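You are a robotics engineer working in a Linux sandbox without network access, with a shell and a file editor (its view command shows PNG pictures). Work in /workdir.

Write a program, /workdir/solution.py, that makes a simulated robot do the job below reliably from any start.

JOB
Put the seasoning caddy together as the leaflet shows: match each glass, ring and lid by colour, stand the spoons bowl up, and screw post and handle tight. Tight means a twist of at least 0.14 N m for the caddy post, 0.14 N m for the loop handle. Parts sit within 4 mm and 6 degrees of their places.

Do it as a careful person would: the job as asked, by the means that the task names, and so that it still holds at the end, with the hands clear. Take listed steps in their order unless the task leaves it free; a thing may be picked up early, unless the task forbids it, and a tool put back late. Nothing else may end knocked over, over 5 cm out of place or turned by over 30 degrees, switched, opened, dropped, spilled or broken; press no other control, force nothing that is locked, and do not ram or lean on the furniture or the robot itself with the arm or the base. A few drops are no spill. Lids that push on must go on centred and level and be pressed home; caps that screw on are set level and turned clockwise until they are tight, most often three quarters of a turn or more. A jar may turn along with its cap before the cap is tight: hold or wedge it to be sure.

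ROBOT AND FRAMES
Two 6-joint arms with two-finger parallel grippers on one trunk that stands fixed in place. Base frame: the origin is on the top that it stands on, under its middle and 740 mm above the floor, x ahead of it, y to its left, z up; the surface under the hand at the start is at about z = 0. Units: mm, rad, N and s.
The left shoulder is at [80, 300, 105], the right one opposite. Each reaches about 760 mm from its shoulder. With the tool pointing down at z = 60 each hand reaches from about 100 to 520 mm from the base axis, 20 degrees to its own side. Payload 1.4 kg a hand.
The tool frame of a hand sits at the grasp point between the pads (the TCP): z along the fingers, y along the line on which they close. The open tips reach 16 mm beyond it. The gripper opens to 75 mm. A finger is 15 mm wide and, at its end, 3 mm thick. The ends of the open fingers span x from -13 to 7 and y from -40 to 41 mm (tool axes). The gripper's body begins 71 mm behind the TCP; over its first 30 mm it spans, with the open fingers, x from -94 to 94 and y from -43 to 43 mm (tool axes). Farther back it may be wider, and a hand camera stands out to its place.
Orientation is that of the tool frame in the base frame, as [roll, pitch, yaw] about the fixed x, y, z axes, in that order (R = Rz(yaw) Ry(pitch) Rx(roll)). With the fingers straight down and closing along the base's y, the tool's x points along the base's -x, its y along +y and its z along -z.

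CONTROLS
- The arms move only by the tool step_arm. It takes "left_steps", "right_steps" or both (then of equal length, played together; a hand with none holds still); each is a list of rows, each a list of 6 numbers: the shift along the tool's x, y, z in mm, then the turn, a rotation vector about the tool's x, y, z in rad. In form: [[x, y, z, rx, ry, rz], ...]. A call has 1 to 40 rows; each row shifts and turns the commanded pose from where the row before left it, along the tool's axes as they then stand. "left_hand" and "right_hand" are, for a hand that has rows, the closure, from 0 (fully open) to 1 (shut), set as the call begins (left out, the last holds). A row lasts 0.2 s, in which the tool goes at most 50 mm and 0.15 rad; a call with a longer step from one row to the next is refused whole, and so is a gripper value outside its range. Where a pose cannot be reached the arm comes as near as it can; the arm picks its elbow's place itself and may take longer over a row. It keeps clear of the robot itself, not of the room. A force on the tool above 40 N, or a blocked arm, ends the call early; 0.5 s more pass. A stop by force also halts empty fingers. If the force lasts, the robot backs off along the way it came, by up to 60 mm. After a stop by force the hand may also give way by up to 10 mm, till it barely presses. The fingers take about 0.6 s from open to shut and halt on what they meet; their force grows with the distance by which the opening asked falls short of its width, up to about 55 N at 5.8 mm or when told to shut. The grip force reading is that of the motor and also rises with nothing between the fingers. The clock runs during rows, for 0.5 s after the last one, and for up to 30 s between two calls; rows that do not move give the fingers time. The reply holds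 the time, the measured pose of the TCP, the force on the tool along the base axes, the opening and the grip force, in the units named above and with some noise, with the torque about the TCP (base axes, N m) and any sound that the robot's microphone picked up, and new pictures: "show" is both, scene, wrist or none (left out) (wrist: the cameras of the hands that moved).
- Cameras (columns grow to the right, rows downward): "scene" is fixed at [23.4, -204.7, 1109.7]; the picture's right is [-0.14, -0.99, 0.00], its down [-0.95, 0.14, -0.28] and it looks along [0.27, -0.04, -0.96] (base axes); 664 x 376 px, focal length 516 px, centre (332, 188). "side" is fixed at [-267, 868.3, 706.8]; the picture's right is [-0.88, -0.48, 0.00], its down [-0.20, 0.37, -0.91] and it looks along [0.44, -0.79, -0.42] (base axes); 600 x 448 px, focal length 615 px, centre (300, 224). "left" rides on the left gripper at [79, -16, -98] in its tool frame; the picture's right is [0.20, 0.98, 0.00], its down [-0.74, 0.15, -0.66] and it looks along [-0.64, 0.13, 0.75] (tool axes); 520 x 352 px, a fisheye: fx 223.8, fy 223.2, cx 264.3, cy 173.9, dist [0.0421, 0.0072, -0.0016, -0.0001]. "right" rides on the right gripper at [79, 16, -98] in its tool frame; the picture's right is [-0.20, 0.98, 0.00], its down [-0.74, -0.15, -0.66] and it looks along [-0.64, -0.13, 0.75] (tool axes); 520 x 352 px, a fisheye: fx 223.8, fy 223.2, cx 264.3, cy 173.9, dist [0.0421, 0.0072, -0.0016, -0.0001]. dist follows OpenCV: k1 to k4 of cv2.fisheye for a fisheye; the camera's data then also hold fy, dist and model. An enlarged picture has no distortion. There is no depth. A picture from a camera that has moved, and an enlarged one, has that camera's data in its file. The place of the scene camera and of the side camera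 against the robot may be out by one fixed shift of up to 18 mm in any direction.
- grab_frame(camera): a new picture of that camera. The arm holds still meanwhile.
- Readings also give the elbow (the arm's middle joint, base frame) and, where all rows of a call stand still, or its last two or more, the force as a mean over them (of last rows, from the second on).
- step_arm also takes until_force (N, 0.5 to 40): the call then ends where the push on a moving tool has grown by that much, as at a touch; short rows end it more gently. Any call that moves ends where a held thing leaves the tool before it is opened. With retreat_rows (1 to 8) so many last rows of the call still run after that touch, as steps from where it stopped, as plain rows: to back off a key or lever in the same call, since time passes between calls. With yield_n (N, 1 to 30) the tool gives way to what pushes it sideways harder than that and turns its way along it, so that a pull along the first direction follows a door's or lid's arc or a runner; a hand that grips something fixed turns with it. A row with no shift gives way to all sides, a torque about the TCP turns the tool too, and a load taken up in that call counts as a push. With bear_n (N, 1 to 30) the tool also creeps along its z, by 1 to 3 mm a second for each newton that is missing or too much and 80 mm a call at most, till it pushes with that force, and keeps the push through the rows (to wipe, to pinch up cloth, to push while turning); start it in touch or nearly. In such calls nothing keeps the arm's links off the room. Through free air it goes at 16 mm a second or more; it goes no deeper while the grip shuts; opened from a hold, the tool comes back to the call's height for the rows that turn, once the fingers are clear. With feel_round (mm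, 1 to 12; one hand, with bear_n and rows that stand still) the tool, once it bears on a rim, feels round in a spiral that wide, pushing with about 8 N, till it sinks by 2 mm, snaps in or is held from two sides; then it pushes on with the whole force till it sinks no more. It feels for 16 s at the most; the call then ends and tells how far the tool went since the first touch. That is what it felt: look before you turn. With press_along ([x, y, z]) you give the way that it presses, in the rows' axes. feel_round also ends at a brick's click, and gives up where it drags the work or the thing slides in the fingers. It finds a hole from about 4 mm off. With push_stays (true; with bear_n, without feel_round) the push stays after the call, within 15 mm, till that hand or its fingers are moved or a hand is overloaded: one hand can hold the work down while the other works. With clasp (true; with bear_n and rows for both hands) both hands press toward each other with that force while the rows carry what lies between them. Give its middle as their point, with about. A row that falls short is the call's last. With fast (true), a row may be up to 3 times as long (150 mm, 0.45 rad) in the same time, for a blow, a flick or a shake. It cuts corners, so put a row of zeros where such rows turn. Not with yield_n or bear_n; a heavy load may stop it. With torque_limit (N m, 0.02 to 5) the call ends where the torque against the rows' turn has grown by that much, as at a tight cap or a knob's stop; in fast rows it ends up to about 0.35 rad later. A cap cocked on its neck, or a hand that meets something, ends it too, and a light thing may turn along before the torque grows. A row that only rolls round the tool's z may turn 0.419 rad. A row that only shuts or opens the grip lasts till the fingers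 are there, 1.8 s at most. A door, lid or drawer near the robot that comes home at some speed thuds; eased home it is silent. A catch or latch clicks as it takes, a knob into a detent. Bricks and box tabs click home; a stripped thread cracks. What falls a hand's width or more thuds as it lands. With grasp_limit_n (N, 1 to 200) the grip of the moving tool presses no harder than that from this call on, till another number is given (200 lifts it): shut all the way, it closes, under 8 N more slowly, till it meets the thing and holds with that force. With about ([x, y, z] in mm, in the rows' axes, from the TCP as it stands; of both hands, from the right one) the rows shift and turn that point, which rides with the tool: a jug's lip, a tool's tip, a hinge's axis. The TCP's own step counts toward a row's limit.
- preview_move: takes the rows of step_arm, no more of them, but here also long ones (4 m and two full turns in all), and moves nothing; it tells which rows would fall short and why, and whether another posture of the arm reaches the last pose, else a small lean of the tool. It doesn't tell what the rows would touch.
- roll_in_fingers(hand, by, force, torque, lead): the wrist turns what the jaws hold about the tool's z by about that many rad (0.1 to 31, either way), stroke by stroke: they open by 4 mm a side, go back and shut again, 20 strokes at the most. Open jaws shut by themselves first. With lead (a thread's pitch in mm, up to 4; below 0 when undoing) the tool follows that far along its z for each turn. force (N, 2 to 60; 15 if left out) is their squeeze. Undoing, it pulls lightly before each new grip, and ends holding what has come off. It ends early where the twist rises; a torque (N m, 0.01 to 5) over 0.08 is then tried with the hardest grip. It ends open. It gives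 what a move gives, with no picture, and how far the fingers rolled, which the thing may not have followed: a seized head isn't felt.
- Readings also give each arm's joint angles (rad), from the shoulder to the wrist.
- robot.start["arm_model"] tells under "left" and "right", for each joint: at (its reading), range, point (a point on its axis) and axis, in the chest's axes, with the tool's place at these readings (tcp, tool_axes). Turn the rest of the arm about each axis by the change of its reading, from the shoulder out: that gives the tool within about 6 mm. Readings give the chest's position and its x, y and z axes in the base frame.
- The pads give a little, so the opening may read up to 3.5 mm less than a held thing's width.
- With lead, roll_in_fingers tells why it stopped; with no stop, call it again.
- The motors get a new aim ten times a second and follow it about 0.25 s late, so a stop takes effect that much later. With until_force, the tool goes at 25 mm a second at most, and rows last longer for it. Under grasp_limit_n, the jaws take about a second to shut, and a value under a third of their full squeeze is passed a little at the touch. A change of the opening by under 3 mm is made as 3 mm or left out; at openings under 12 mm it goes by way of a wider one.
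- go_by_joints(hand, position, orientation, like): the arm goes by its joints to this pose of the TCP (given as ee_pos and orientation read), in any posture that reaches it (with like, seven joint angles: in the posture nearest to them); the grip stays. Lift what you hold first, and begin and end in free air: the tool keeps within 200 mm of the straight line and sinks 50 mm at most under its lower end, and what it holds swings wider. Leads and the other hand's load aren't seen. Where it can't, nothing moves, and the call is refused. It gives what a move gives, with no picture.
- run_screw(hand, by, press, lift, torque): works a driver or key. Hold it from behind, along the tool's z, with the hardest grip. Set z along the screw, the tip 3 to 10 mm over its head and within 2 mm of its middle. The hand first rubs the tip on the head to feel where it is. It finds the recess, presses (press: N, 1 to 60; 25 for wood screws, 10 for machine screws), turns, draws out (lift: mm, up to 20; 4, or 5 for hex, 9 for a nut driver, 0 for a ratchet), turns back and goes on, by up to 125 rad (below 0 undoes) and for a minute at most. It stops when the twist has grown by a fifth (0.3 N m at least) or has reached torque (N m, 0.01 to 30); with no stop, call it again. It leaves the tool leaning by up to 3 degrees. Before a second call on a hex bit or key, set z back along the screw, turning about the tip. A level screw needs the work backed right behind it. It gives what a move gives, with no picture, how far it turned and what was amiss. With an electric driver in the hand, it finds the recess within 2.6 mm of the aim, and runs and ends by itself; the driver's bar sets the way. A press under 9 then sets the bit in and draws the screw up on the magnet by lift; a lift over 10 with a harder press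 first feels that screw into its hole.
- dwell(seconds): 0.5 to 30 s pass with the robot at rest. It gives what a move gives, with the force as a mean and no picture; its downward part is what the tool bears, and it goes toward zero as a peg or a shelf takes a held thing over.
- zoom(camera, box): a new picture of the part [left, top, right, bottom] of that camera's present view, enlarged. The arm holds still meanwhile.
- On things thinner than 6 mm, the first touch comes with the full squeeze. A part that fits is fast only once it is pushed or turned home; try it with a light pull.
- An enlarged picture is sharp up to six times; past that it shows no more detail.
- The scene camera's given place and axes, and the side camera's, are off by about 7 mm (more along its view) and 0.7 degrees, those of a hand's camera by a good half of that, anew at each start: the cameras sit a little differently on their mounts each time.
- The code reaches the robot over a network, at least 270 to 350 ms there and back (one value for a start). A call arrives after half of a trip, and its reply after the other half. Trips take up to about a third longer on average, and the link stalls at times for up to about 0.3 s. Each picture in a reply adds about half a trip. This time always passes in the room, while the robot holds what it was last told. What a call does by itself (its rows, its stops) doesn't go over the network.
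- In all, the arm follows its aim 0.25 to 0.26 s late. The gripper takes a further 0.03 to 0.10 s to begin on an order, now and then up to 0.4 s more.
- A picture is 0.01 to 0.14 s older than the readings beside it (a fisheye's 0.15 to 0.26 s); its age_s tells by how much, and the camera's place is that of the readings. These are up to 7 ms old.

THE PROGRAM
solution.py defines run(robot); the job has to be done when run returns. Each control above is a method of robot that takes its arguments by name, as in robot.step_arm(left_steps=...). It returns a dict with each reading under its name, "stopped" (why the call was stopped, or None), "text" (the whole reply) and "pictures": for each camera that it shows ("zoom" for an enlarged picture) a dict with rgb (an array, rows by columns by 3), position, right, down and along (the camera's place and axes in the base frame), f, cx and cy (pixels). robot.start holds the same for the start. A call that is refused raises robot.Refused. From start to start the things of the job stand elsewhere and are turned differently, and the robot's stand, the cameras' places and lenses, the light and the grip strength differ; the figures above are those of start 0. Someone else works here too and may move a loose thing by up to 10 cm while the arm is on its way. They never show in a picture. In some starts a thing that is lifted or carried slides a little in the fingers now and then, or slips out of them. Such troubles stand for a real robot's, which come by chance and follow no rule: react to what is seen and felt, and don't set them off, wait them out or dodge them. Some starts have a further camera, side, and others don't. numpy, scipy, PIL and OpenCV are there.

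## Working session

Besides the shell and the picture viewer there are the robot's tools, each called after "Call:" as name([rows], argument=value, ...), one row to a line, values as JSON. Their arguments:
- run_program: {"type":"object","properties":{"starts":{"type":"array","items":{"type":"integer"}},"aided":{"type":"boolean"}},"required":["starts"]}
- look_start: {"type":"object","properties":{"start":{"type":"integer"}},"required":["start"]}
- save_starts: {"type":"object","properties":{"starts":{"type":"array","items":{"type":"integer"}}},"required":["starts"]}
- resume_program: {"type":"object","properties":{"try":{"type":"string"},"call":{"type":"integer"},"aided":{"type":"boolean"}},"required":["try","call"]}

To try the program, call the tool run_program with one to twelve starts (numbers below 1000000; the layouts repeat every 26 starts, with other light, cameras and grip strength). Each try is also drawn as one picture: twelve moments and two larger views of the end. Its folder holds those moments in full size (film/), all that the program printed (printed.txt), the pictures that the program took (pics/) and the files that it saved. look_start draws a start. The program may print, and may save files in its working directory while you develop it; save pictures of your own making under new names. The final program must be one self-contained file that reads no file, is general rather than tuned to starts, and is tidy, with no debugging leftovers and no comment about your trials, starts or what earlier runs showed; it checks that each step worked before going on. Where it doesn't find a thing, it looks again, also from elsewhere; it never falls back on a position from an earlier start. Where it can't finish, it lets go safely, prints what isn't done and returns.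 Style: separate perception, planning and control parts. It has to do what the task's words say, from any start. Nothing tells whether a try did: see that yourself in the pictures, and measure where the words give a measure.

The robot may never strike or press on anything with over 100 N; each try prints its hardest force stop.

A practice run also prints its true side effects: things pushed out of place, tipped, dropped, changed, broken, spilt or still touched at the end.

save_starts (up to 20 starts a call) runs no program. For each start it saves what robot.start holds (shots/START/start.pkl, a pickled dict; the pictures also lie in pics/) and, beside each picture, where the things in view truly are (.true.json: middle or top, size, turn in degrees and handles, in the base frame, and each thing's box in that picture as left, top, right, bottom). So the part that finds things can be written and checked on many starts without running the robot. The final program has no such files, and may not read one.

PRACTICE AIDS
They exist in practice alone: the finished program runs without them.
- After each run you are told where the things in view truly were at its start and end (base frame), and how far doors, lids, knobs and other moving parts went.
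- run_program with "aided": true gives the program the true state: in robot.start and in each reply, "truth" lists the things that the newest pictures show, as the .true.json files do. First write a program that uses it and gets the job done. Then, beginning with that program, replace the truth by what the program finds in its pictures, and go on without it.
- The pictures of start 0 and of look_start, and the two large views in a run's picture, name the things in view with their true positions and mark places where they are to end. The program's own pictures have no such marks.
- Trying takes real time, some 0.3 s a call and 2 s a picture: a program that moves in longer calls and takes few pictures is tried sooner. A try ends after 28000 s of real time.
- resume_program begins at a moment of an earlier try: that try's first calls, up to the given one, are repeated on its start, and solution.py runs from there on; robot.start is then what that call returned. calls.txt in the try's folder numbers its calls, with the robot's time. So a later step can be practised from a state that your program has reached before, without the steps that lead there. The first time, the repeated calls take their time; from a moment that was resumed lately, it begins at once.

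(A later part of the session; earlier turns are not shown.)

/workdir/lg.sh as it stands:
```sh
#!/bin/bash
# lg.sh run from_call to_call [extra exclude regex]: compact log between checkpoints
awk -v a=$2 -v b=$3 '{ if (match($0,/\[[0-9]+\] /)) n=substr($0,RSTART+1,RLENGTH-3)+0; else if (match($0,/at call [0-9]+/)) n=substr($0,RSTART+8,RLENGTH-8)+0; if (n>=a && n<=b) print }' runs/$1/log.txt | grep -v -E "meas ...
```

```bash
cd /workdir && W=150 ./lg.sh 022_start3 25 300 "foot|ring frame: |offset|grip error|^width" | head -170
```

```text
pressed to -0.6
== checkpoint 1 post at call 30, clock 75.7, real 141
pick post left G32,22 16 20 3.2
 [32] left stand: q 0.97 d [-0.3 6.8 0.2] [0.2 -0.1 -1.8] m7 s0.0 
 [32] left post: q 0.75 d [-1.2 -0.9 -0.4] [0.1 -0.4 0.] m1 s0.2 T[375 396 44] y-63 t0 err[-4.9 0.1 -0.1]
 [34] left stand: q 0.96 d [0. 0.2 -0.8] [0.3 -0. -0.1] m2 s0.1 
 [34] left post: q 0.72 d [-0.1 0.1 0.1] [0. -0.3 0.] m1 s0.4 T[375 396 44] y-63 t0 err[-4.9 0. -0.1]
 [39] left post: q 0.79 d [-0.2 -0.1 0.1] [-0. 0. -0.] m0 s1.2 T[372 396 82] y-63 t1 err[-4.8 -1. 0.6]
 [40] TEXT stopped in row 6 (left hand): the held thing left the tool; the commanded pose is now the measured one
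Trouble: the post has slipped out of the fingers.
 [49] search scene post: q 0.34 0.15 0.37 0.47 0.67 0.85 0.51 0.00 c [0.24 0.12 0.25 0.07 0.25 0.16 0.24 0.15] a [0.77 0.9 0.67 0.83 0.9 0. 0.87 0.88]
Trouble: no hand can bring the post to its place.
Trouble: no hand can bring the post to its place.
Trouble: no hand can bring the post to its place.
Trouble: no hand can bring the post to its place.
Trouble: no hand can bring the post to its place.
Trouble: no hand can bring the post to its place.
Traceback (most recent call last):
<run_path>.Trouble: the post could not be fitted

== checkpoint 2 red glass at call 74, clock 108.6, real 246
pick red glass right G58,54 21 25 3.7
 [76] right red glass: q 0.85 d [1.6 -1.1 0.6] [-0.6 0.7 -0.] m2 s0.0 T[439 -155 38] y-110 t0 err[-4.6 1.3 0.]
 [79] right red glass: q 0.87 d [1.3 -1.8 -0.2] [0.2 -0. 1.1] m3 s0.1 T[439 -155 38] y-110 t0 err[-4.6 1.3 0.]
 [84] right red glass: q 0.85 d [0.7 -0.3 -1.3] [-0.5 -0.4 -0.2] m2 s1.3 T[436 -156 75] y-110 t2 err[-4.7 1.8 -0.4]
 [86] right red glass: q 0.86 d [-0.3 -0.1 0.1] [-0.1 0.1 -0.] m0 s1.8 T[412 38 106] y-100 t2 err[-4.2 1.5 -0.5]
 [89] right red glass: q 0.84 d [0.8 0.5 0.1] [0.2 -0.8 -0.] m1 s0.4 T[412 42 97] y-100 t1 err[-3.5 -0.3 -0.5]
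 [92] right red glass: q 0.85 d [0.7 0.4 0.] [0.1 -0.6 -0.] m1 s0.2 T[414 41 97] y-100 t1 err[-3.7 -0.3 -0.9]
 [94] right red glass: q 0.84 d [-0.6 -0.3 0.2] [-0.1 0.3 0.] m0 s0.1 T[415 41 54] y-100 t0 err[-3.8 0.4 -0.8]
pressed to -0.6
 [97] right red glass: q 0.84 d [0.3 0.4 0.3] [-0.1 -0. 0.] m1 s0.3 T[415 41 54] y-100 t0 err[-3.8 0.5 -0.1]
== checkpoint 3 red lid at call 97, clock 206.3, real 315
pick red lid right G22,19 8 30 6.0
 [99] right red lid: q 0.98 d [0.4 -1.9 -0.8] [-0.1 0.2 -0.1] m2 s0.0 T[454 -249 15] y-111 t0 err[-2.9 1.8 -0.5]
 [101] right red lid: q 0.87 d [0.1 1.2 -0.8] [-0.1 0.1 -0.] m2 s0.0 T[454 -249 15] y-111 t0 err[-1.5 2.6 -0.5]
 [106] right red lid: q 0.70 d [-0.1 0.1 -1.] [0. 0.7 0.1] m1 s1.6 T[453 -249 54] y-111 t1 err[-1.3 3. -0.1]
DROPPED red lid at [449.8 -205.42 66.78]
== checkpoint dropped red lid at call 109, clock 229.4, real 346
Trouble: dropped on purpose.
 [118] search scene red lid: q 1.00 c [0.89] a [0.94] d [1.3 3.1 -0.8] [0.1 0.2 -0.] m1 s0.0 T[443 -235 15] y-109 t0 err[-2.2 3.1 -0.5]
pick red lid right G22,19 60 30 6.6
 [120] right red lid: q 0.91 d [-1.5 1. -0.5] [-0.1 0.3 -0.1] m1 s0.0 T[443 -235 15] y-109 t0 err[-2.2 4. -0.5]
 [122] right red lid: q 0.85 d [-0.4 0.7 -0.2] [-0.1 0.1 -0.] m1 s0.0 T[443 -235 15] y-109 t0 err[-2.2 4.4 -0.5]
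 [127] right red lid: q 0.76 d [-0.4 0.1 -1.1] [0.3 0.5 0.3] m3 s1.1 T[441 -235 53] y-109 t1 err[-1.4 4. -0.1]
 [129] right red glass: q 0.80 d [-0.1 -0.4 0.5] [0. -0.1 -0.] m1 s0.3 T[415 41 54] y-100 t0 err[-4.2 1.4 -0.1]
 [129] right red lid: q 0.94 d [-0.1 0. 0.] [-0. 0. 0.] m0 s0.2 T[411 40 133] y-125 t0 err[-1.6 2.1 -0.4]
 [131] right red glass: q 0.84 d [-0.3 -0.3 0.4] [0. -0.1 -0.] m1 s0.3 T[415 41 54] y-100 t0 err[-4.3 1.4 -0.1]
 [131] right red lid: q 0.91 d [-0.2 -0.1 0.1] [-0.2 0.1 0.] m0 s0.5 T[412 41 111] y-125 t1 err[-2.4 2.1 -0.9]
 [133] right red glass: q 0.80 d [-0.2 -0.3 0.4] [0.1 -0. -0.] m1 s0.3 T[415 41 54] y-100 t0 err[-4.3 1.3 -0.1]
 [133] right red lid: q 0.84 d [-0.1 -0. 0.] [-0. 0.1 0.] m0 s0.0 T[412 42 114] y-125 t0 err[-2.3 2.7 -0.8]
 [135] right red glass: q 0.81 d [-0.2 -0.2 0.3] [0. -0.1 -0.] m1 s0.3 T[415 41 54] y-100 t0 err[-4.3 1.3 -0.1]
 [135] right red lid: q 0.92 d [0. 0.1 -0.] [0. 0. 0.] m0 s0.1 T[411 41 113] y-125 t0 err[-1.5 2.6 -0.6]
 [137] right red glass: q 0.83 d [-0.3 -0.3 0.4] [0.1 -0.1 -0.] m1 s0.3 T[415 41 54] y-100 t0 err[-4.3 1.4 -0.1]
 [137] right red lid: q 0.91 d [0. 0. -0.] [-0. 0. 0.] m0 s0.1 T[411 41 112] y-125 t0 err[-2.1 2.7 -0.7]
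 [139] right red glass: q 0.88 d [-0.3 0. 0.1] [0. -0.1 0.] m1 s0.3 T[414 41 54] y-101 t0 err[-3.4 1.3 -0.1]
 [139] right red lid: q 0.90 d [-0.1 0.1 0.1] [0.2 0.2 0.1] m1 s2.5 T[415 48 107] y-125 t3 err[-1.8 2.6 -0.3]
pressed to 7.4
 [142] right red glass: q 0.84 d [-0.2 0.2 -0.1] [-0.1 -0.1 0.] m2 s0.3 T[414 41 54] y-101 t0 err[-3.4 1.4 -0.1]
 [142] right red lid: q 0.88 d [-0.3 -0.1 0.1] [-0.4 0.7 0.1] m2 s3.8 T[417 51 107] y-125 t3 err[-2.4 2.8 -0.3]
pressed to 7.4
 [145] right red glass: q 0.84 d [-0.1 0. -0.1] [-0. -0. 0.] m0 s0.3 T[414 41 54] y-101 t0 err[-3.4 1.4 -0.1]
 [145] right red lid: q 0.86 d [-0.4 -0.3 0.] [-1.1 1. 0.1] m2 s3.8 T[416 52 107] y-125 t2 err[-1.6 2.9 -0.5]
pressed to 7.2
Trouble: the red lid stops 7 mm short of its place.
 [150] right red glass: q 0.84 d [-0.2 -0.2 0.4] [0.1 -0. -0.] m1 s0.3 T[414 41 54] y-101 t0 err[-3.4 1.5 -0.1]
 [150] right red lid: q 0.78 d [-0.5 -0.3 0.] [-1.4 1.3 0.1] m3 s2.1 T[411 49 138] y-125 t2 err[-1.8 2.1 -0.5]
 [153] right red glass: q 0.86 d [-0.4 -0.1 0.2] [0. -0.1 0.] m2 s0.3 T[414 41 54] y-101 t0 err[-3.5 1.4 -0.1]
 [153] right red lid: q 0.87 d [-0.1 -0. 0.1] [-0.1 0.1 0.] m0 s0.5 T[412 42 113] y-126 t0 err[-1.7 2.6 -0.4]
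 [156] right red glass: q 0.81 d [-0.3 -0.1 0.2] [0.1 -0.1 0.] m1 s0.3 T[414 41 54] y-101 t0 err[-3.5 1.4 -0.1]
 [156] right red lid: q 0.84 d [-0. -0.1 0.1] [-0.2 -0. -0.1] m0 s0.1 T[411 40 114] y-125 t0 err[-2.2 3. -0.6]
 [158] right red glass: q 0.82 d [-0.3 -0. 0.1] [-0. -0.1 0.] m1 s0.3 T[414 41 54] y-101 t0 err[-3.6 1.5 -0.1]
 [158] right red lid: q 0.85 d [-0.3 -0.3 0.1] [-0.4 0.2 -0.] m0 s0.4 T[412 40 112] y-126 t1 err[-1.8 3. -0.5]
 [160] right red glass: q 0.92 d [-0.3 -0. 0.] [0.1 -0.2 0.] m3 s0.3 T[414 41 54] y-101 t0 err[-3.5 1.5 -0.1]
 [160] right red lid: q 0.94 d [-0.4 -0.4 -0.] [-1. 0.7 -0.] m1 s0.5 T[414 42 100] y-126 t0 err[-1.6 2.5 -0.6]
pressed to 0.1
 [164] right red glass: q 0.88 d [-0.5 -0.4 0.8] [0.2 -0.1 -0.] m3 s0.4 T[414 41 54] y-101 t0 err[-3.6 1.5 -0.1]
 [164] right red lid: q 0.94 d [0.6 0.8 0.7] [0.3 0. 0.] m4 s0.4 T[414 42 100] y-126 t0 err[-3.1 0.9 0.3]
== checkpoint 4 loop handle at call 164, clock 348.5, real 528
pick loop handle left G43,58 387 20 2.6
 [168] left stand: q 0.86 d [-1. -0.7 -1.7] [0. 0.3 -0.3] m2 s0.1 
 [168] left loop handle: q 0.77 d [-2.6 -1.8 0.8] [-0.1 -0.5 0.] m3 s0.3 T[459 439 51] y-63 t0 err[-8.9 0. 0.1]
 [170] left stand: q 0.98 d [0.2 0.5 -1.3] [0.1 0.1 -0.1] m2 s0.1 
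 [170] left loop handle: q 0.87 d [0. 0.3 -0.3] [-0.1 -0.3 -0.2] m1 s0.5 T[459 439 51] y-63 t0 err[-9.1 0.1 0.1]
 [175] left loop handle: q 0.72 d [0.4 -0.3 -0.8] [-0.4 0.3 0.1] m1 s0.6 T[456 439 88] y-63 t2 err[-8.5 0.4 -0.1]
DROPPED loop handle at [386.38 353.18 102.96]
== checkpoint dropped loop handle at call 178, clock 387.5, real 567
Trouble: dropped on purpose.
 [187] search scene loop handle: q 0.92 0.62 0.67 0.42 0.53 c [0.82 0.72 0.55 0.37 0.54] a [0.81 0.83 0.72 0.76 0.63] d [7. -2. -3.5] [-0.1 -8. 0.9] m
Trouble: no hand can bring the loop handle to its place.
Trouble: no hand can bring the loop handle to its place.
Trouble: no hand can bring the loop handle to its place.
Trouble: no hand can bring the loop handle to its place.
Trouble: no hand can bring the loop handle to its place.
Trouble: no hand can bring the loop handle to its place.
Traceback (most recent call last):
<run_path>.Trouble: the loop handle could not be fitted

== checkpoint 5 spoon 4 at call 212, clock 397.3, real 655
pick spoon 4 right G65,8.7 284 35 9.3
 [214] right spoon rack: q 0.96 d [-0.3 -2.3 -2.5] [0. -0.7 0.8] m9 s0.1 
 [214] right spoon 4: q 0.76 d [2.5 0.1 0.3] [-0.9 1. -6.9] m4 s1.2 T[483 -392 63] y-76 t0 err[0.6 4.3 -0.8]
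 [216] right spoon rack: q 0.94 d [-1.7 -2.2 -1.5] [-0.1 -0.3 0.2] m7 s0.1 
 [216] right spoon 4: q 0.80 d [-0. 0.5 0.4] [0.2 -0.5 2.9] m2 s0.8 T[483 -392 63] y-76 t0 err[0. 4.2 -0.7]
 [220] right spoon 4: q 0.83 d [0.2 -1.1 -1.] [0.1 0.9 0.] m1 s1.5 T[480 -392 103] y-75 t0 err[0.6 3.3 0.2]
DROPPED spoon 4 at [497.29 -349.22 141.66]
== checkpoint dropped spoon 4 at call 223, clock 469.4, real 688
Trouble: dropped on purpose.
 [233] search scene spoon 4: q 0.98 0.43 0.31 0.32 0.47 0.67 c [0.8 0.51 0.13 0.64 0.51 0.26] a [0.94 0.82 0.76 0.77 0.9 0.93] d [7.7 -6.6 -11.5] [0.2
pick spoon 2 right G65,8.7 285 35 8.9
 [235] right spoon rack: q 0.90 d [2.8 -1.7 -2.8] [-0.2 0.6 -0.6] m16 s0.1 
 [235] right spoon 2: q 0.80 d [-0.8 0.5 0.1] [-0.1 0.5 -4.4] m1 s0.5 T[366 -421 63] y-76 t0 err[1.2 2.1 -0.6]
 [237] right spoon rack: q 0.89 d [-0.6 -1.5 -0.5] [-0.2 0.2 -0.2] m3 s0.2 
 [237] right spoon 2: q 0.73 d [0. 0.3 0.7] [-0.6 -0.5 4.] m6 s0.6 T[366 -421 63] y-76 t0 err[0. 1.5 -0.3]
 [241] right spoon 2: q 0.84 d [0.3 0.3 0.6] [-0.4 0.4 1.5] m2 s0.7 T[364 -421 103] y-76 t0 err[0.2 0.4 1.9]
 [243] TEXT heard: thud
DROPPED spoon 2 at [383.69 -401.09 206.15]
== checkpoint dropped spoon 2 at call 244, clock 510.6, real 735
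Trouble: dropped on purpose.
 [254] search scene spoon 2: q 0.39 0.32 0.38 0.36 0.45 0.00 0.00 0.00 0.30 c [0.1 0.01 0.04 0.06 0.27 0.72 0.22 0.04 0.67] a [0.92 0.95 0.79 0.91 0.5
Trouble: no hand can bring the spoon 2 to its place.
Trouble: no hand can bring the spoon 2 to its place.
Trouble: no hand can bring the spoon 2 to its place.
Trouble: no hand can bring the spoon 2 to its place.
Trouble: no hand can bring the spoon 2 to its place.
Traceback (most recent call last):
<run_path>.Trouble: the spoon 2 could not be fitted

== checkpoint 6 spoon 4 at call 274, clock 520.7, real 931
Trouble: no hand can bring the spoon 2 to its place.
Trouble: no hand can bring the spoon 2 to its place.
Trouble: no hand can bring the spoon 2 to its place.
Trouble: no hand can bring the spoon 2 to its place.
Trouble: no hand can bring the spoon 2 to its place.
Trouble: no hand can bring the spoon 2 to its place.
```

```bash
cd /workdir && for d in runs/01[6-9]* runs/02*; do echo "$d picks $(grep -c '^pick' $d/log.txt) slips $(grep -c 'left the tool' $d/log.txt)"; done; grep -B6 'left the tool' runs/01[6-9]*/log.txt runs/02*/log.txt | grep -E "left the tool|width|pick" | cut -c1-200
```

```text
runs/016_start3 picks 0 slips 0
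runs/017_start0 picks 0 slips 0
runs/017_start1 picks 0 slips 2
runs/017_start2 picks 0 slips 0
runs/017_start3 picks 0 slips 0
runs/018_start2 picks 0 slips 0
runs/019_start0 picks 15 slips 1
runs/019_start1 picks 8 slips 0
runs/019_start4 picks 13 slips 0
runs/019_start8 picks 16 slips 0
runs/020_start0 picks  slips 
runs/020_start1 picks  slips 
runs/021_start1 picks 16 slips 0
runs/021_start12 picks 4 slips 0
runs/021_start2 picks 13 slips 2
runs/021_start6 picks 16 slips 0
runs/022_start0 picks 15 slips 2
runs/022_start12 picks 17 slips 4
runs/022_start3 picks 8 slips 1
runs/022_start5 picks 13 slips 0
runs/017_start1/log.txt-width 21.0 40.7
runs/017_start1/log.txt:   [41] TEXT stopped in row 11 (left hand): the held thing left the tool; the commanded pose is now the measured one
runs/017_start1/log.txt:<run_path>.Trouble: the left arm was stopped: stopped in row 11 (left hand): the held thing left the tool; the commanded pose is now the measured one
runs/019_start0/log.txt-pick ring frame right Grip(height=43.5, width=27, direction=None, penalty=0.0) 35 20 7.2
runs/019_start0/log.txt:   [15] TEXT stopped in row 1 (right hand): the held thing left the tool; the commanded pose is now the measured one
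runs/021_start2/log.txt-width 58.3 40.4
runs/021_start2/log.txt:   [348] TEXT stopped in row 25 (left hand): the held thing left the tool; the commanded pose is now the measured one
runs/021_start2/log.txt:Trouble: the left arm was stopped: stopped in row 25 (left hand): the held thing left the tool; the commanded pose is now the measured one.
runs/022_start0/log.txt-width 58.2 43.2
runs/022_start0/log.txt:   [250] TEXT stopped in row 8 (right hand): the held thing left the tool; the commanded pose is now the measured one
runs/022_start0/log.txt:Trouble: the right arm was stopped: stopped in row 8 (right hand): the held thing left the tool; the commanded pose is now the measured one.
runs/022_start12/log.txt-width 58.3 41.8
runs/022_start12/log.txt:   [173] TEXT stopped in row 6 (left hand): the held thing left the tool; the commanded pose is now the measured one
runs/022_start12/log.txt:Trouble: the left arm was stopped: stopped in row 6 (left hand): the held thing left the tool; the commanded pose is now the measured one.
runs/022_start12/log.txt-pick spoon 4 right Grip(height=65, width=8.7, direction=0.3141592653589793, penalty=0.5184, barred=(0.0, 0.0)) 279 35 5.7
runs/022_start12/log.txt:   [276] TEXT stopped in row 6 (right hand): the held thing left the tool; the commanded pose is now the measured one
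runs/022_start12/log.txt:Trouble: the right arm was stopped: stopped in row 6 (right hand): the held thing left the tool; the commanded pose is now the measured one.
runs/022_start3/log.txt-width 20.7 43.1
runs/022_start3/log.txt:   [40] TEXT stopped in row 6 (left hand): the held thing left the tool; the commanded pose is now the measured onegrep: runs/020_start0/log.txt: No such file or directory
grep: runs/020_start0/log.txt: No such file or directory
grep: runs/020_start1/log.txt: No such file or directory
grep: runs/020_start1/log.txt: No such file or directory
```

```bash
cd /workdir && cat runs/022_start3/printed.txt | tail -30 | cut -c1-300; ls runs/022_start3 | grep -v -E "^v0|^ck_" | tr '\n' ' '; head -c 1500 runs/022_start3/calls.txt
```

```text
calls.txt cases.pkl film film.png log.txt mosaic_0009.pkl mosaic_0009.png mosaic_0049.pkl mosaic_0049.png mosaic_0054.pkl mosaic_0054.png mosaic_0059.pkl mosaic_0059.png mosaic_0064.pkl mosaic_0064.png mosaic_0069.pkl mosaic_0069.png mosaic_0074.pkl mosaic_0074.png mosaic_0118.pkl mosaic_0118.png mosaic_0187.pkl mosaic_0187.png mosaic_0192.pkl mosaic_0192.png mosaic_0197.pkl mosaic_0197.png mosaic_0202.pkl mosaic_0202.png mosaic_0207.pkl mosaic_0207.png mosaic_0212.pkl mosaic_0212.png mosaic_0233.pkl mosaic_0233.png mosaic_0254.pkl mosaic_0254.png mosaic_0259.pkl mosaic_0259.png mosaic_0264.pkl mosaic_0264.png mosaic_0269.pkl mosaic_0269.png mosaic_0274.pkl mosaic_0274.png mosaic_0279.pkl mosaic_0279.png mosaic_0284.pkl mosaic_0284.png mosaic_0289.pkl mosaic_0289.png mosaic_0294.pkl mosaic_0294.png mosaic_0299.pkl mosaic_0299.png mosaic_0304.pkl mosaic_0304.png pics pre_0009.pkl pre_0049.pkl pre_0054.pkl pre_0059.pkl pre_0064.pkl pre_0069.pkl pre_0074.pkl pre_0118.pkl pre_0187.pkl pre_0192.pkl pre_0197.pkl pre_0202.pkl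 pre_0207.pkl pre_0212.pkl pre_0233.pkl pre_0254.pkl pre_0259.pkl pre_0264.pkl pre_0269.pkl pre_0274.pkl pre_0279.pkl pre_0284.pkl pre_0289.pkl pre_0294.pkl pre_0299.pkl pre_0304.pkl printed.txt solution.py steps.pkl trace.txt 1 6.9 s step_arm
2 7.2 s zoom
3 14.7 s step_arm
4 15.1 s zoom
5 15.9 s grab_frame
6 16.4 s zoom
7 17.0 s zoom
8 17.6 s zoom
9 18.2 s zoom
10 35.6 s step_arm
11 36.0 s zoom
12 40.2 s step_arm
13 40.6 s zoom
14 43.2 s step_arm
15 44.3 s step_arm
16 46.1 s step_arm
17 48.2 s step_arm
18 48.6 s zoom
19 53.6 s step_arm
20 54.0 s zoom
21 57.8 s step_arm
22 60.4 s step_arm
23 60.8 s zoom
24 64.5 s step_arm
25 64.8 s zoom
26 71.4 s step_arm
27 71.8 s zoom
28 74.0 s step_arm
29 75.7 s step_arm
30 76.1 s zoom
31 81.9 s step_arm
32 82.3 s zoom
33 86.9 s step_arm
34 87.2 s zoom
35 91.1 s step_arm
36 92.2 s step_arm
37 93.8 s step_arm
38 95.9 s step_arm
39 96.3 s zoom
40 99.2 s step_arm
41 100.2 s step_arm
42 101.5 s step_arm
43 103.2 s step_arm
44 108.6 s step_arm
45 109.0 s grab_frame
46 109.5 s zoom
47 110.1 s zoom
48 110.7 s zoom
49 111.2 s zoom
50 119.1 s grab_frame
51 119.6 s zoom
52 120.2 s zoom
53 120.7 s zoom
54 121.2 s zoom
55 126.3 s grab_frame
56 126.9 s zoom
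57 127.5 s zoom
58 128.1 s zoom
59 128.6 s zoom
60 134.0 s grab_frame
61 134.7 s zoom
62 135.2 s zoom
63 135.8 s zoom
64 136.3 s zoom
65 141.6 s grab_frame
66 142.1 s zoom
67 142.7 s zoom
68 143.2 s zoom
69 143.8 s zoom
70 149.2 s grab_frame
71 149.7 s zoom
72 150.3 s zoom
73 150.9 s zoom
74 151.4 s zoom
75 162.2 s step_arm
76 162.5 s zoom
77 166.9 s step_arm
78 169.6 s step_arm
79 170.0 s zoom
80 172.9 s step_arm
81 173.9 s step_arm
82 175.8 s step_arm
83 178.1 s step_arm
84 178.4 s zoom
85 183.3 s step_arm
86 183.7 s zo
```

```bash
cd /workdir && grep -E "^(38|40|41|42) " runs/022_start3/trace.txt | cut -c1-260; echo; grep -E "^(171|173|174|274|276|277) " runs/022_start12/trace.txt | cut -c1-260; echo; grep -E "^(24[5-9]|25[01]) " runs/022_start0/trace.txt | cut -c1-260; echo;  grep -E "^(34[5-9]) " runs/021_start2/trace.txt | cut -c1-260; echo; grep -E "^(1[3-9]) " runs/019_start0/trace.txt | cut -c1-260; grep -B3 -A8 "left the tool" runs/019_start0/log.txt | cut -c1-200
```

```text
38 step_arm clock 95.9 dt 2.1 real 2.7 cpu 0.0 left rows 6 {} pos [368.7 397.7  96.3] lag [-1.96 -0.54 43.11] F [0.0, 0.4, -2.1] M [0.04, -0.03, 0.0] open 20.7
40 step_arm clock 99.2 dt 3.3 real 2.6 cpu 0.7 left rows 19 {} pos [373.7 389.8 157.7] lag [ 1.43 -9.19 53.29] F [-0.4, 0.2, 0.0] M [-0.01, -0.02, 0.01] open 0.0
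41 step_arm clock 100.2 dt 1.0 real 1.2 cpu 0.0 left rows 1 {'left_hand': 1.0} pos [373.6 390.1 157.7] lag [-0.1  0.3  0. ] F [-0.6, 0.0, -0.5] M [0.01, 0.01, -0.04] open 0.0
42 step_arm clock 101.5 dt 1.3 real 0.7 cpu 0.0 left rows 1 {'left_hand': 0.7866666666666666} pos [373.5 390.3 157.7] lag [-0.2  0.5  0. ] F [-0.3, 0.5, 0.5] M [-0.03, -0.02, 0.0] open 16.0

171 step_arm clock 393.1 dt 4.3 real 3.5 cpu 1.0 left rows 10 {'until_force': 12} pos [272.9 314.   69.8] lag [ -1.29   1.33 -41.46] F [0.2, -0.9, 0.6] M [-0.01, 0.02, 0.03] open 74.6
173 step_arm clock 397.1 dt 2.4 real 2.9 cpu 0.0 left rows 6 {} pos [272.  313.9 112.9] lag [-1.3   0.7  46.95] F [0.5, -0.9, -0.5] M [0.01, -0.01, 0.01] open 21.1
174 step_arm clock 398.2 dt 1.1 real 1.2 cpu 0.0 left rows 1 {'left_hand': 1.0} pos [272.2 313.7 112.8] lag [ 0.2 -0.2 -0.1] F [0.1, -0.2, -0.7] M [-0.05, -0.02, -0.04] open 0.0
274 step_arm clock 638.3 dt 1.5 real 2.2 cpu 0.0 right rows 3 {} pos [127.6 185.3 152.6] lag [ 0.05 -0.6   8.29] F [-0.6, -1.2, -0.6] M [0.02, -0.04, -0.03] open 58.1
276 step_arm clock 650.5 dt 2.2 real 3.4 cpu 0.0 right rows 22 {'right_hand': 0.5906666666666667} pos [ 368.8 -373.3  188.9] lag [-21.58 -81.73  -5.16] F [0.1, 0.6, -0.5] M [0.03, -0.04, 0.01] open 30.2
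277 step_arm clock 652.1 dt 1.6 real 1.5 cpu 0.0 right rows 1 {'right_hand': 1.0} pos [ 368.9 -373.   188.9] lag [0.1 0.3 0. ] F [0.5, -0.4, 0.0] M [0.0, 0.05, 0.01] open 0.0

245 zoom clock 565.3 dt 0.0 real 1.8 cpu 0.0 right
246 step_arm clock 569.3 dt 4.0 real 3.5 cpu 0.5 right rows 15 {'until_force': 4} pos [208.3  96.7  25.7] lag [ -0.58   2.1  -27.45] F [0.0, -0.4, 0.7] M [0.0, -0.02, -0.05] open 74.9
247 step_arm clock 570.7 dt 1.4 real 2.4 cpu 0.0 right rows 1 {'grasp_limit_n': 45, 'right_hand': 1.0} pos [209.   96.2  25.6] lag [-0.22  1.38 -0.29] F [-1.0, -3.8, 0.3] M [0.04, 0.0, -0.01] open 58.2
248 step_arm clock 572.9 dt 2.2 real 3.0 cpu 0.0 right rows 6 {} pos [210.8 105.9  64.2] lag [ 1.58 11.08 38.31] F [0.2, 0.4, -0.9] M [-0.01, -0.03, 0.0] open 58.2
249 zoom clock 572.9 dt 0.0 real 1.8 cpu 0.0 right
250 step_arm clock 577.9 dt 5.0 real 6.4 cpu 1.8 right rows 40 {} pos [221.9 139.9 104.4] lag [10.39 35.08 34.59] F [0.7, 1.4, 0.8] M [-0.02, 0.03, 0.0] open 10.5
251 step_arm clock 579.0 dt 1.1 real 1.0 cpu 0.0 right rows 1 {'right_hand': 1.0} pos [221.7 139.4 104.1] lag [-0.2 -0.5 -0.3] F [-1.2, -0.7, -0.9] M [0.03, -0.01, 0.02] open 0.0

345 step_arm clock 797.2 dt 1.5 real 1.1 cpu 0.0 left rows 1 {'grasp_limit_n': 45, 'left_hand': 1.0} pos [342.4 513.1  62.1] lag [1.46 0.95 4.25] F [-0.5, -0.2, 0.8] M [0.01, -0.03, -0.02] open 58.3
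346 step_arm clock 799.2 dt 2.0 real 2.3 cpu 0.0 left rows 6 {} pos [341.6 512.4  99.9] lag [ 0.66  0.25 42.05] F [0.1, -0.4, -2.4] M [-0.03, 0.01, -0.03] open 58.3
347 zoom clock 799.2 dt 0.0 real 1.4 cpu 0.0 left
348 step_arm clock 806.4 dt 7.2 real 6.9 cpu 0.9 left rows 40 {} pos [286.  235.5 168.3] lag [ -57.62 -278.53   59.93] F [0.8, -0.2, -0.2] M [0.0, -0.02, -0.03] open 32.8
349 step_arm clock 808.1 dt 1.7 real 1.5 cpu 0.0 left rows 4 {} pos [287.3 234.3 197.4] lag [ 1.3 -1.2 29.1] F [-0.9, 1.2, -1.0] M [-0.01, 0.01, 0.01] open 0.0

13 zoom clock 34.6 dt 0.0 real 1.6 cpu 0.0 right
14 step_arm clock 37.2 dt 2.6 real 1.8 cpu 0.3 right rows 5 {'until_force': 12} pos [403.5  66.7  56.4] lag [  0.75  -0.68 -24.1 ] F [1.8, 1.7, -0.8] M [0.0, 0.0, -0.02] open 49.0
15 step_arm clock 39.1 dt 1.9 real 2.1 cpu 0.0 right rows 1 {'grasp_limit_n': 45, 'right_hand': 1.0} pos [406.   70.1  63.7] lag [0.5  3.01 3.96] F [-0.3, -0.9, 0.3] M [0.06, 0.02, 0.0] open 24.4
16 step_arm clock 41.2 dt 2.1 real 2.7 cpu 0.0 right rows 6 {} pos [404.9  68.2 111.7] lag [-0.6   1.11 51.96] F [-0.6, -1.3, -2.6] M [0.01, -0.02, -0.03] open 24.4
17 zoom clock 41.2 dt 0.0 real 2.1 cpu 0.0 right
18 step_arm clock 46.1 dt 4.9 real 6.3 cpu 0.4 right rows 16 {} pos [ 316.7 -180.4  167. ] lag [ -88.81 -249.98   55.9 ] F [1.0, 0.4, -0.2] M [-0.01, -0.02, -0.02] open 24.4
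19 zoom clock 46.1 dt 0.0 real 1.9 cpu 0.0 right
   [11] measure right ring frame: ok q 0.91 d [ 2.7 30.   3.3] [0.4 0.4 4.4] m7 slant 0.0 T[405  66  26] y-92 t0 err[10.4 -8.8 -0. ]
   [13] measure right ring frame: ok q 0.91 d [ 2.7 -0.6  1.4] [ 0.1  0.2 -0. ] m5 slant 0.1 T[405  66  26] y-92 t0 err[ 4.2 -1.  -0. ]
grip error [3.42 0.81 3.86 0.01 0.01 0.  ]
   [15] TEXT stopped in row 1 (right hand): the held thing left the tool; the commanded pose is now the measured one
width 24.4 43.3
   [17] measure right ring frame: ok q 0.93 d [-3.3 -1.8 -0.6] [-0.1 -0.1 -6.9] m30 slant 0.5 T[401  66  74] y-98 t1 err[ 4.8 -1.7 -1.3]
   [19] measure right foot: ok q 0.91 d [-4.5 -3.3 -3.1] [-0.8 -0.4  0.4] m11 slant 0.1 T[ 305 -187   40] y-81 t0 err[ 5.1 -3.1 -0. ]
   [19] measure right ring frame: ok q 0.93 d [-0.2 -0.1  0.1] [ 0.  -0.  -0.1] m0 slant 0.7 T[ 311 -183  132] y-93 t1 err[ 5.  -2.   0.1]
offset [ 6.03  5.27 90.1 ] slant 0.7 force [1.0, 0.4, -0.2]
   [22] measure right foot: ok q 0.91 d [-0.9  0.7  0.3] [-0.3 -0.2  0.1] m3 slant 0.1 T[ 305 -187   40] y-81 t0 err[ 3.2 -1.1 -0. ]
   [22] measure right ring frame: ok q 0.93 d [0.1 0.1 0. ] [ 0.2 -0.2 -0.1] m0 slant 0.3 T[ 304 -188  110] y-92 t1 err[ 3.6 -0.4 -0.2]
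offset [-0.71 -0.09 67.79] slant 0.3 force [-0.1, -0.3, -1.7]
```

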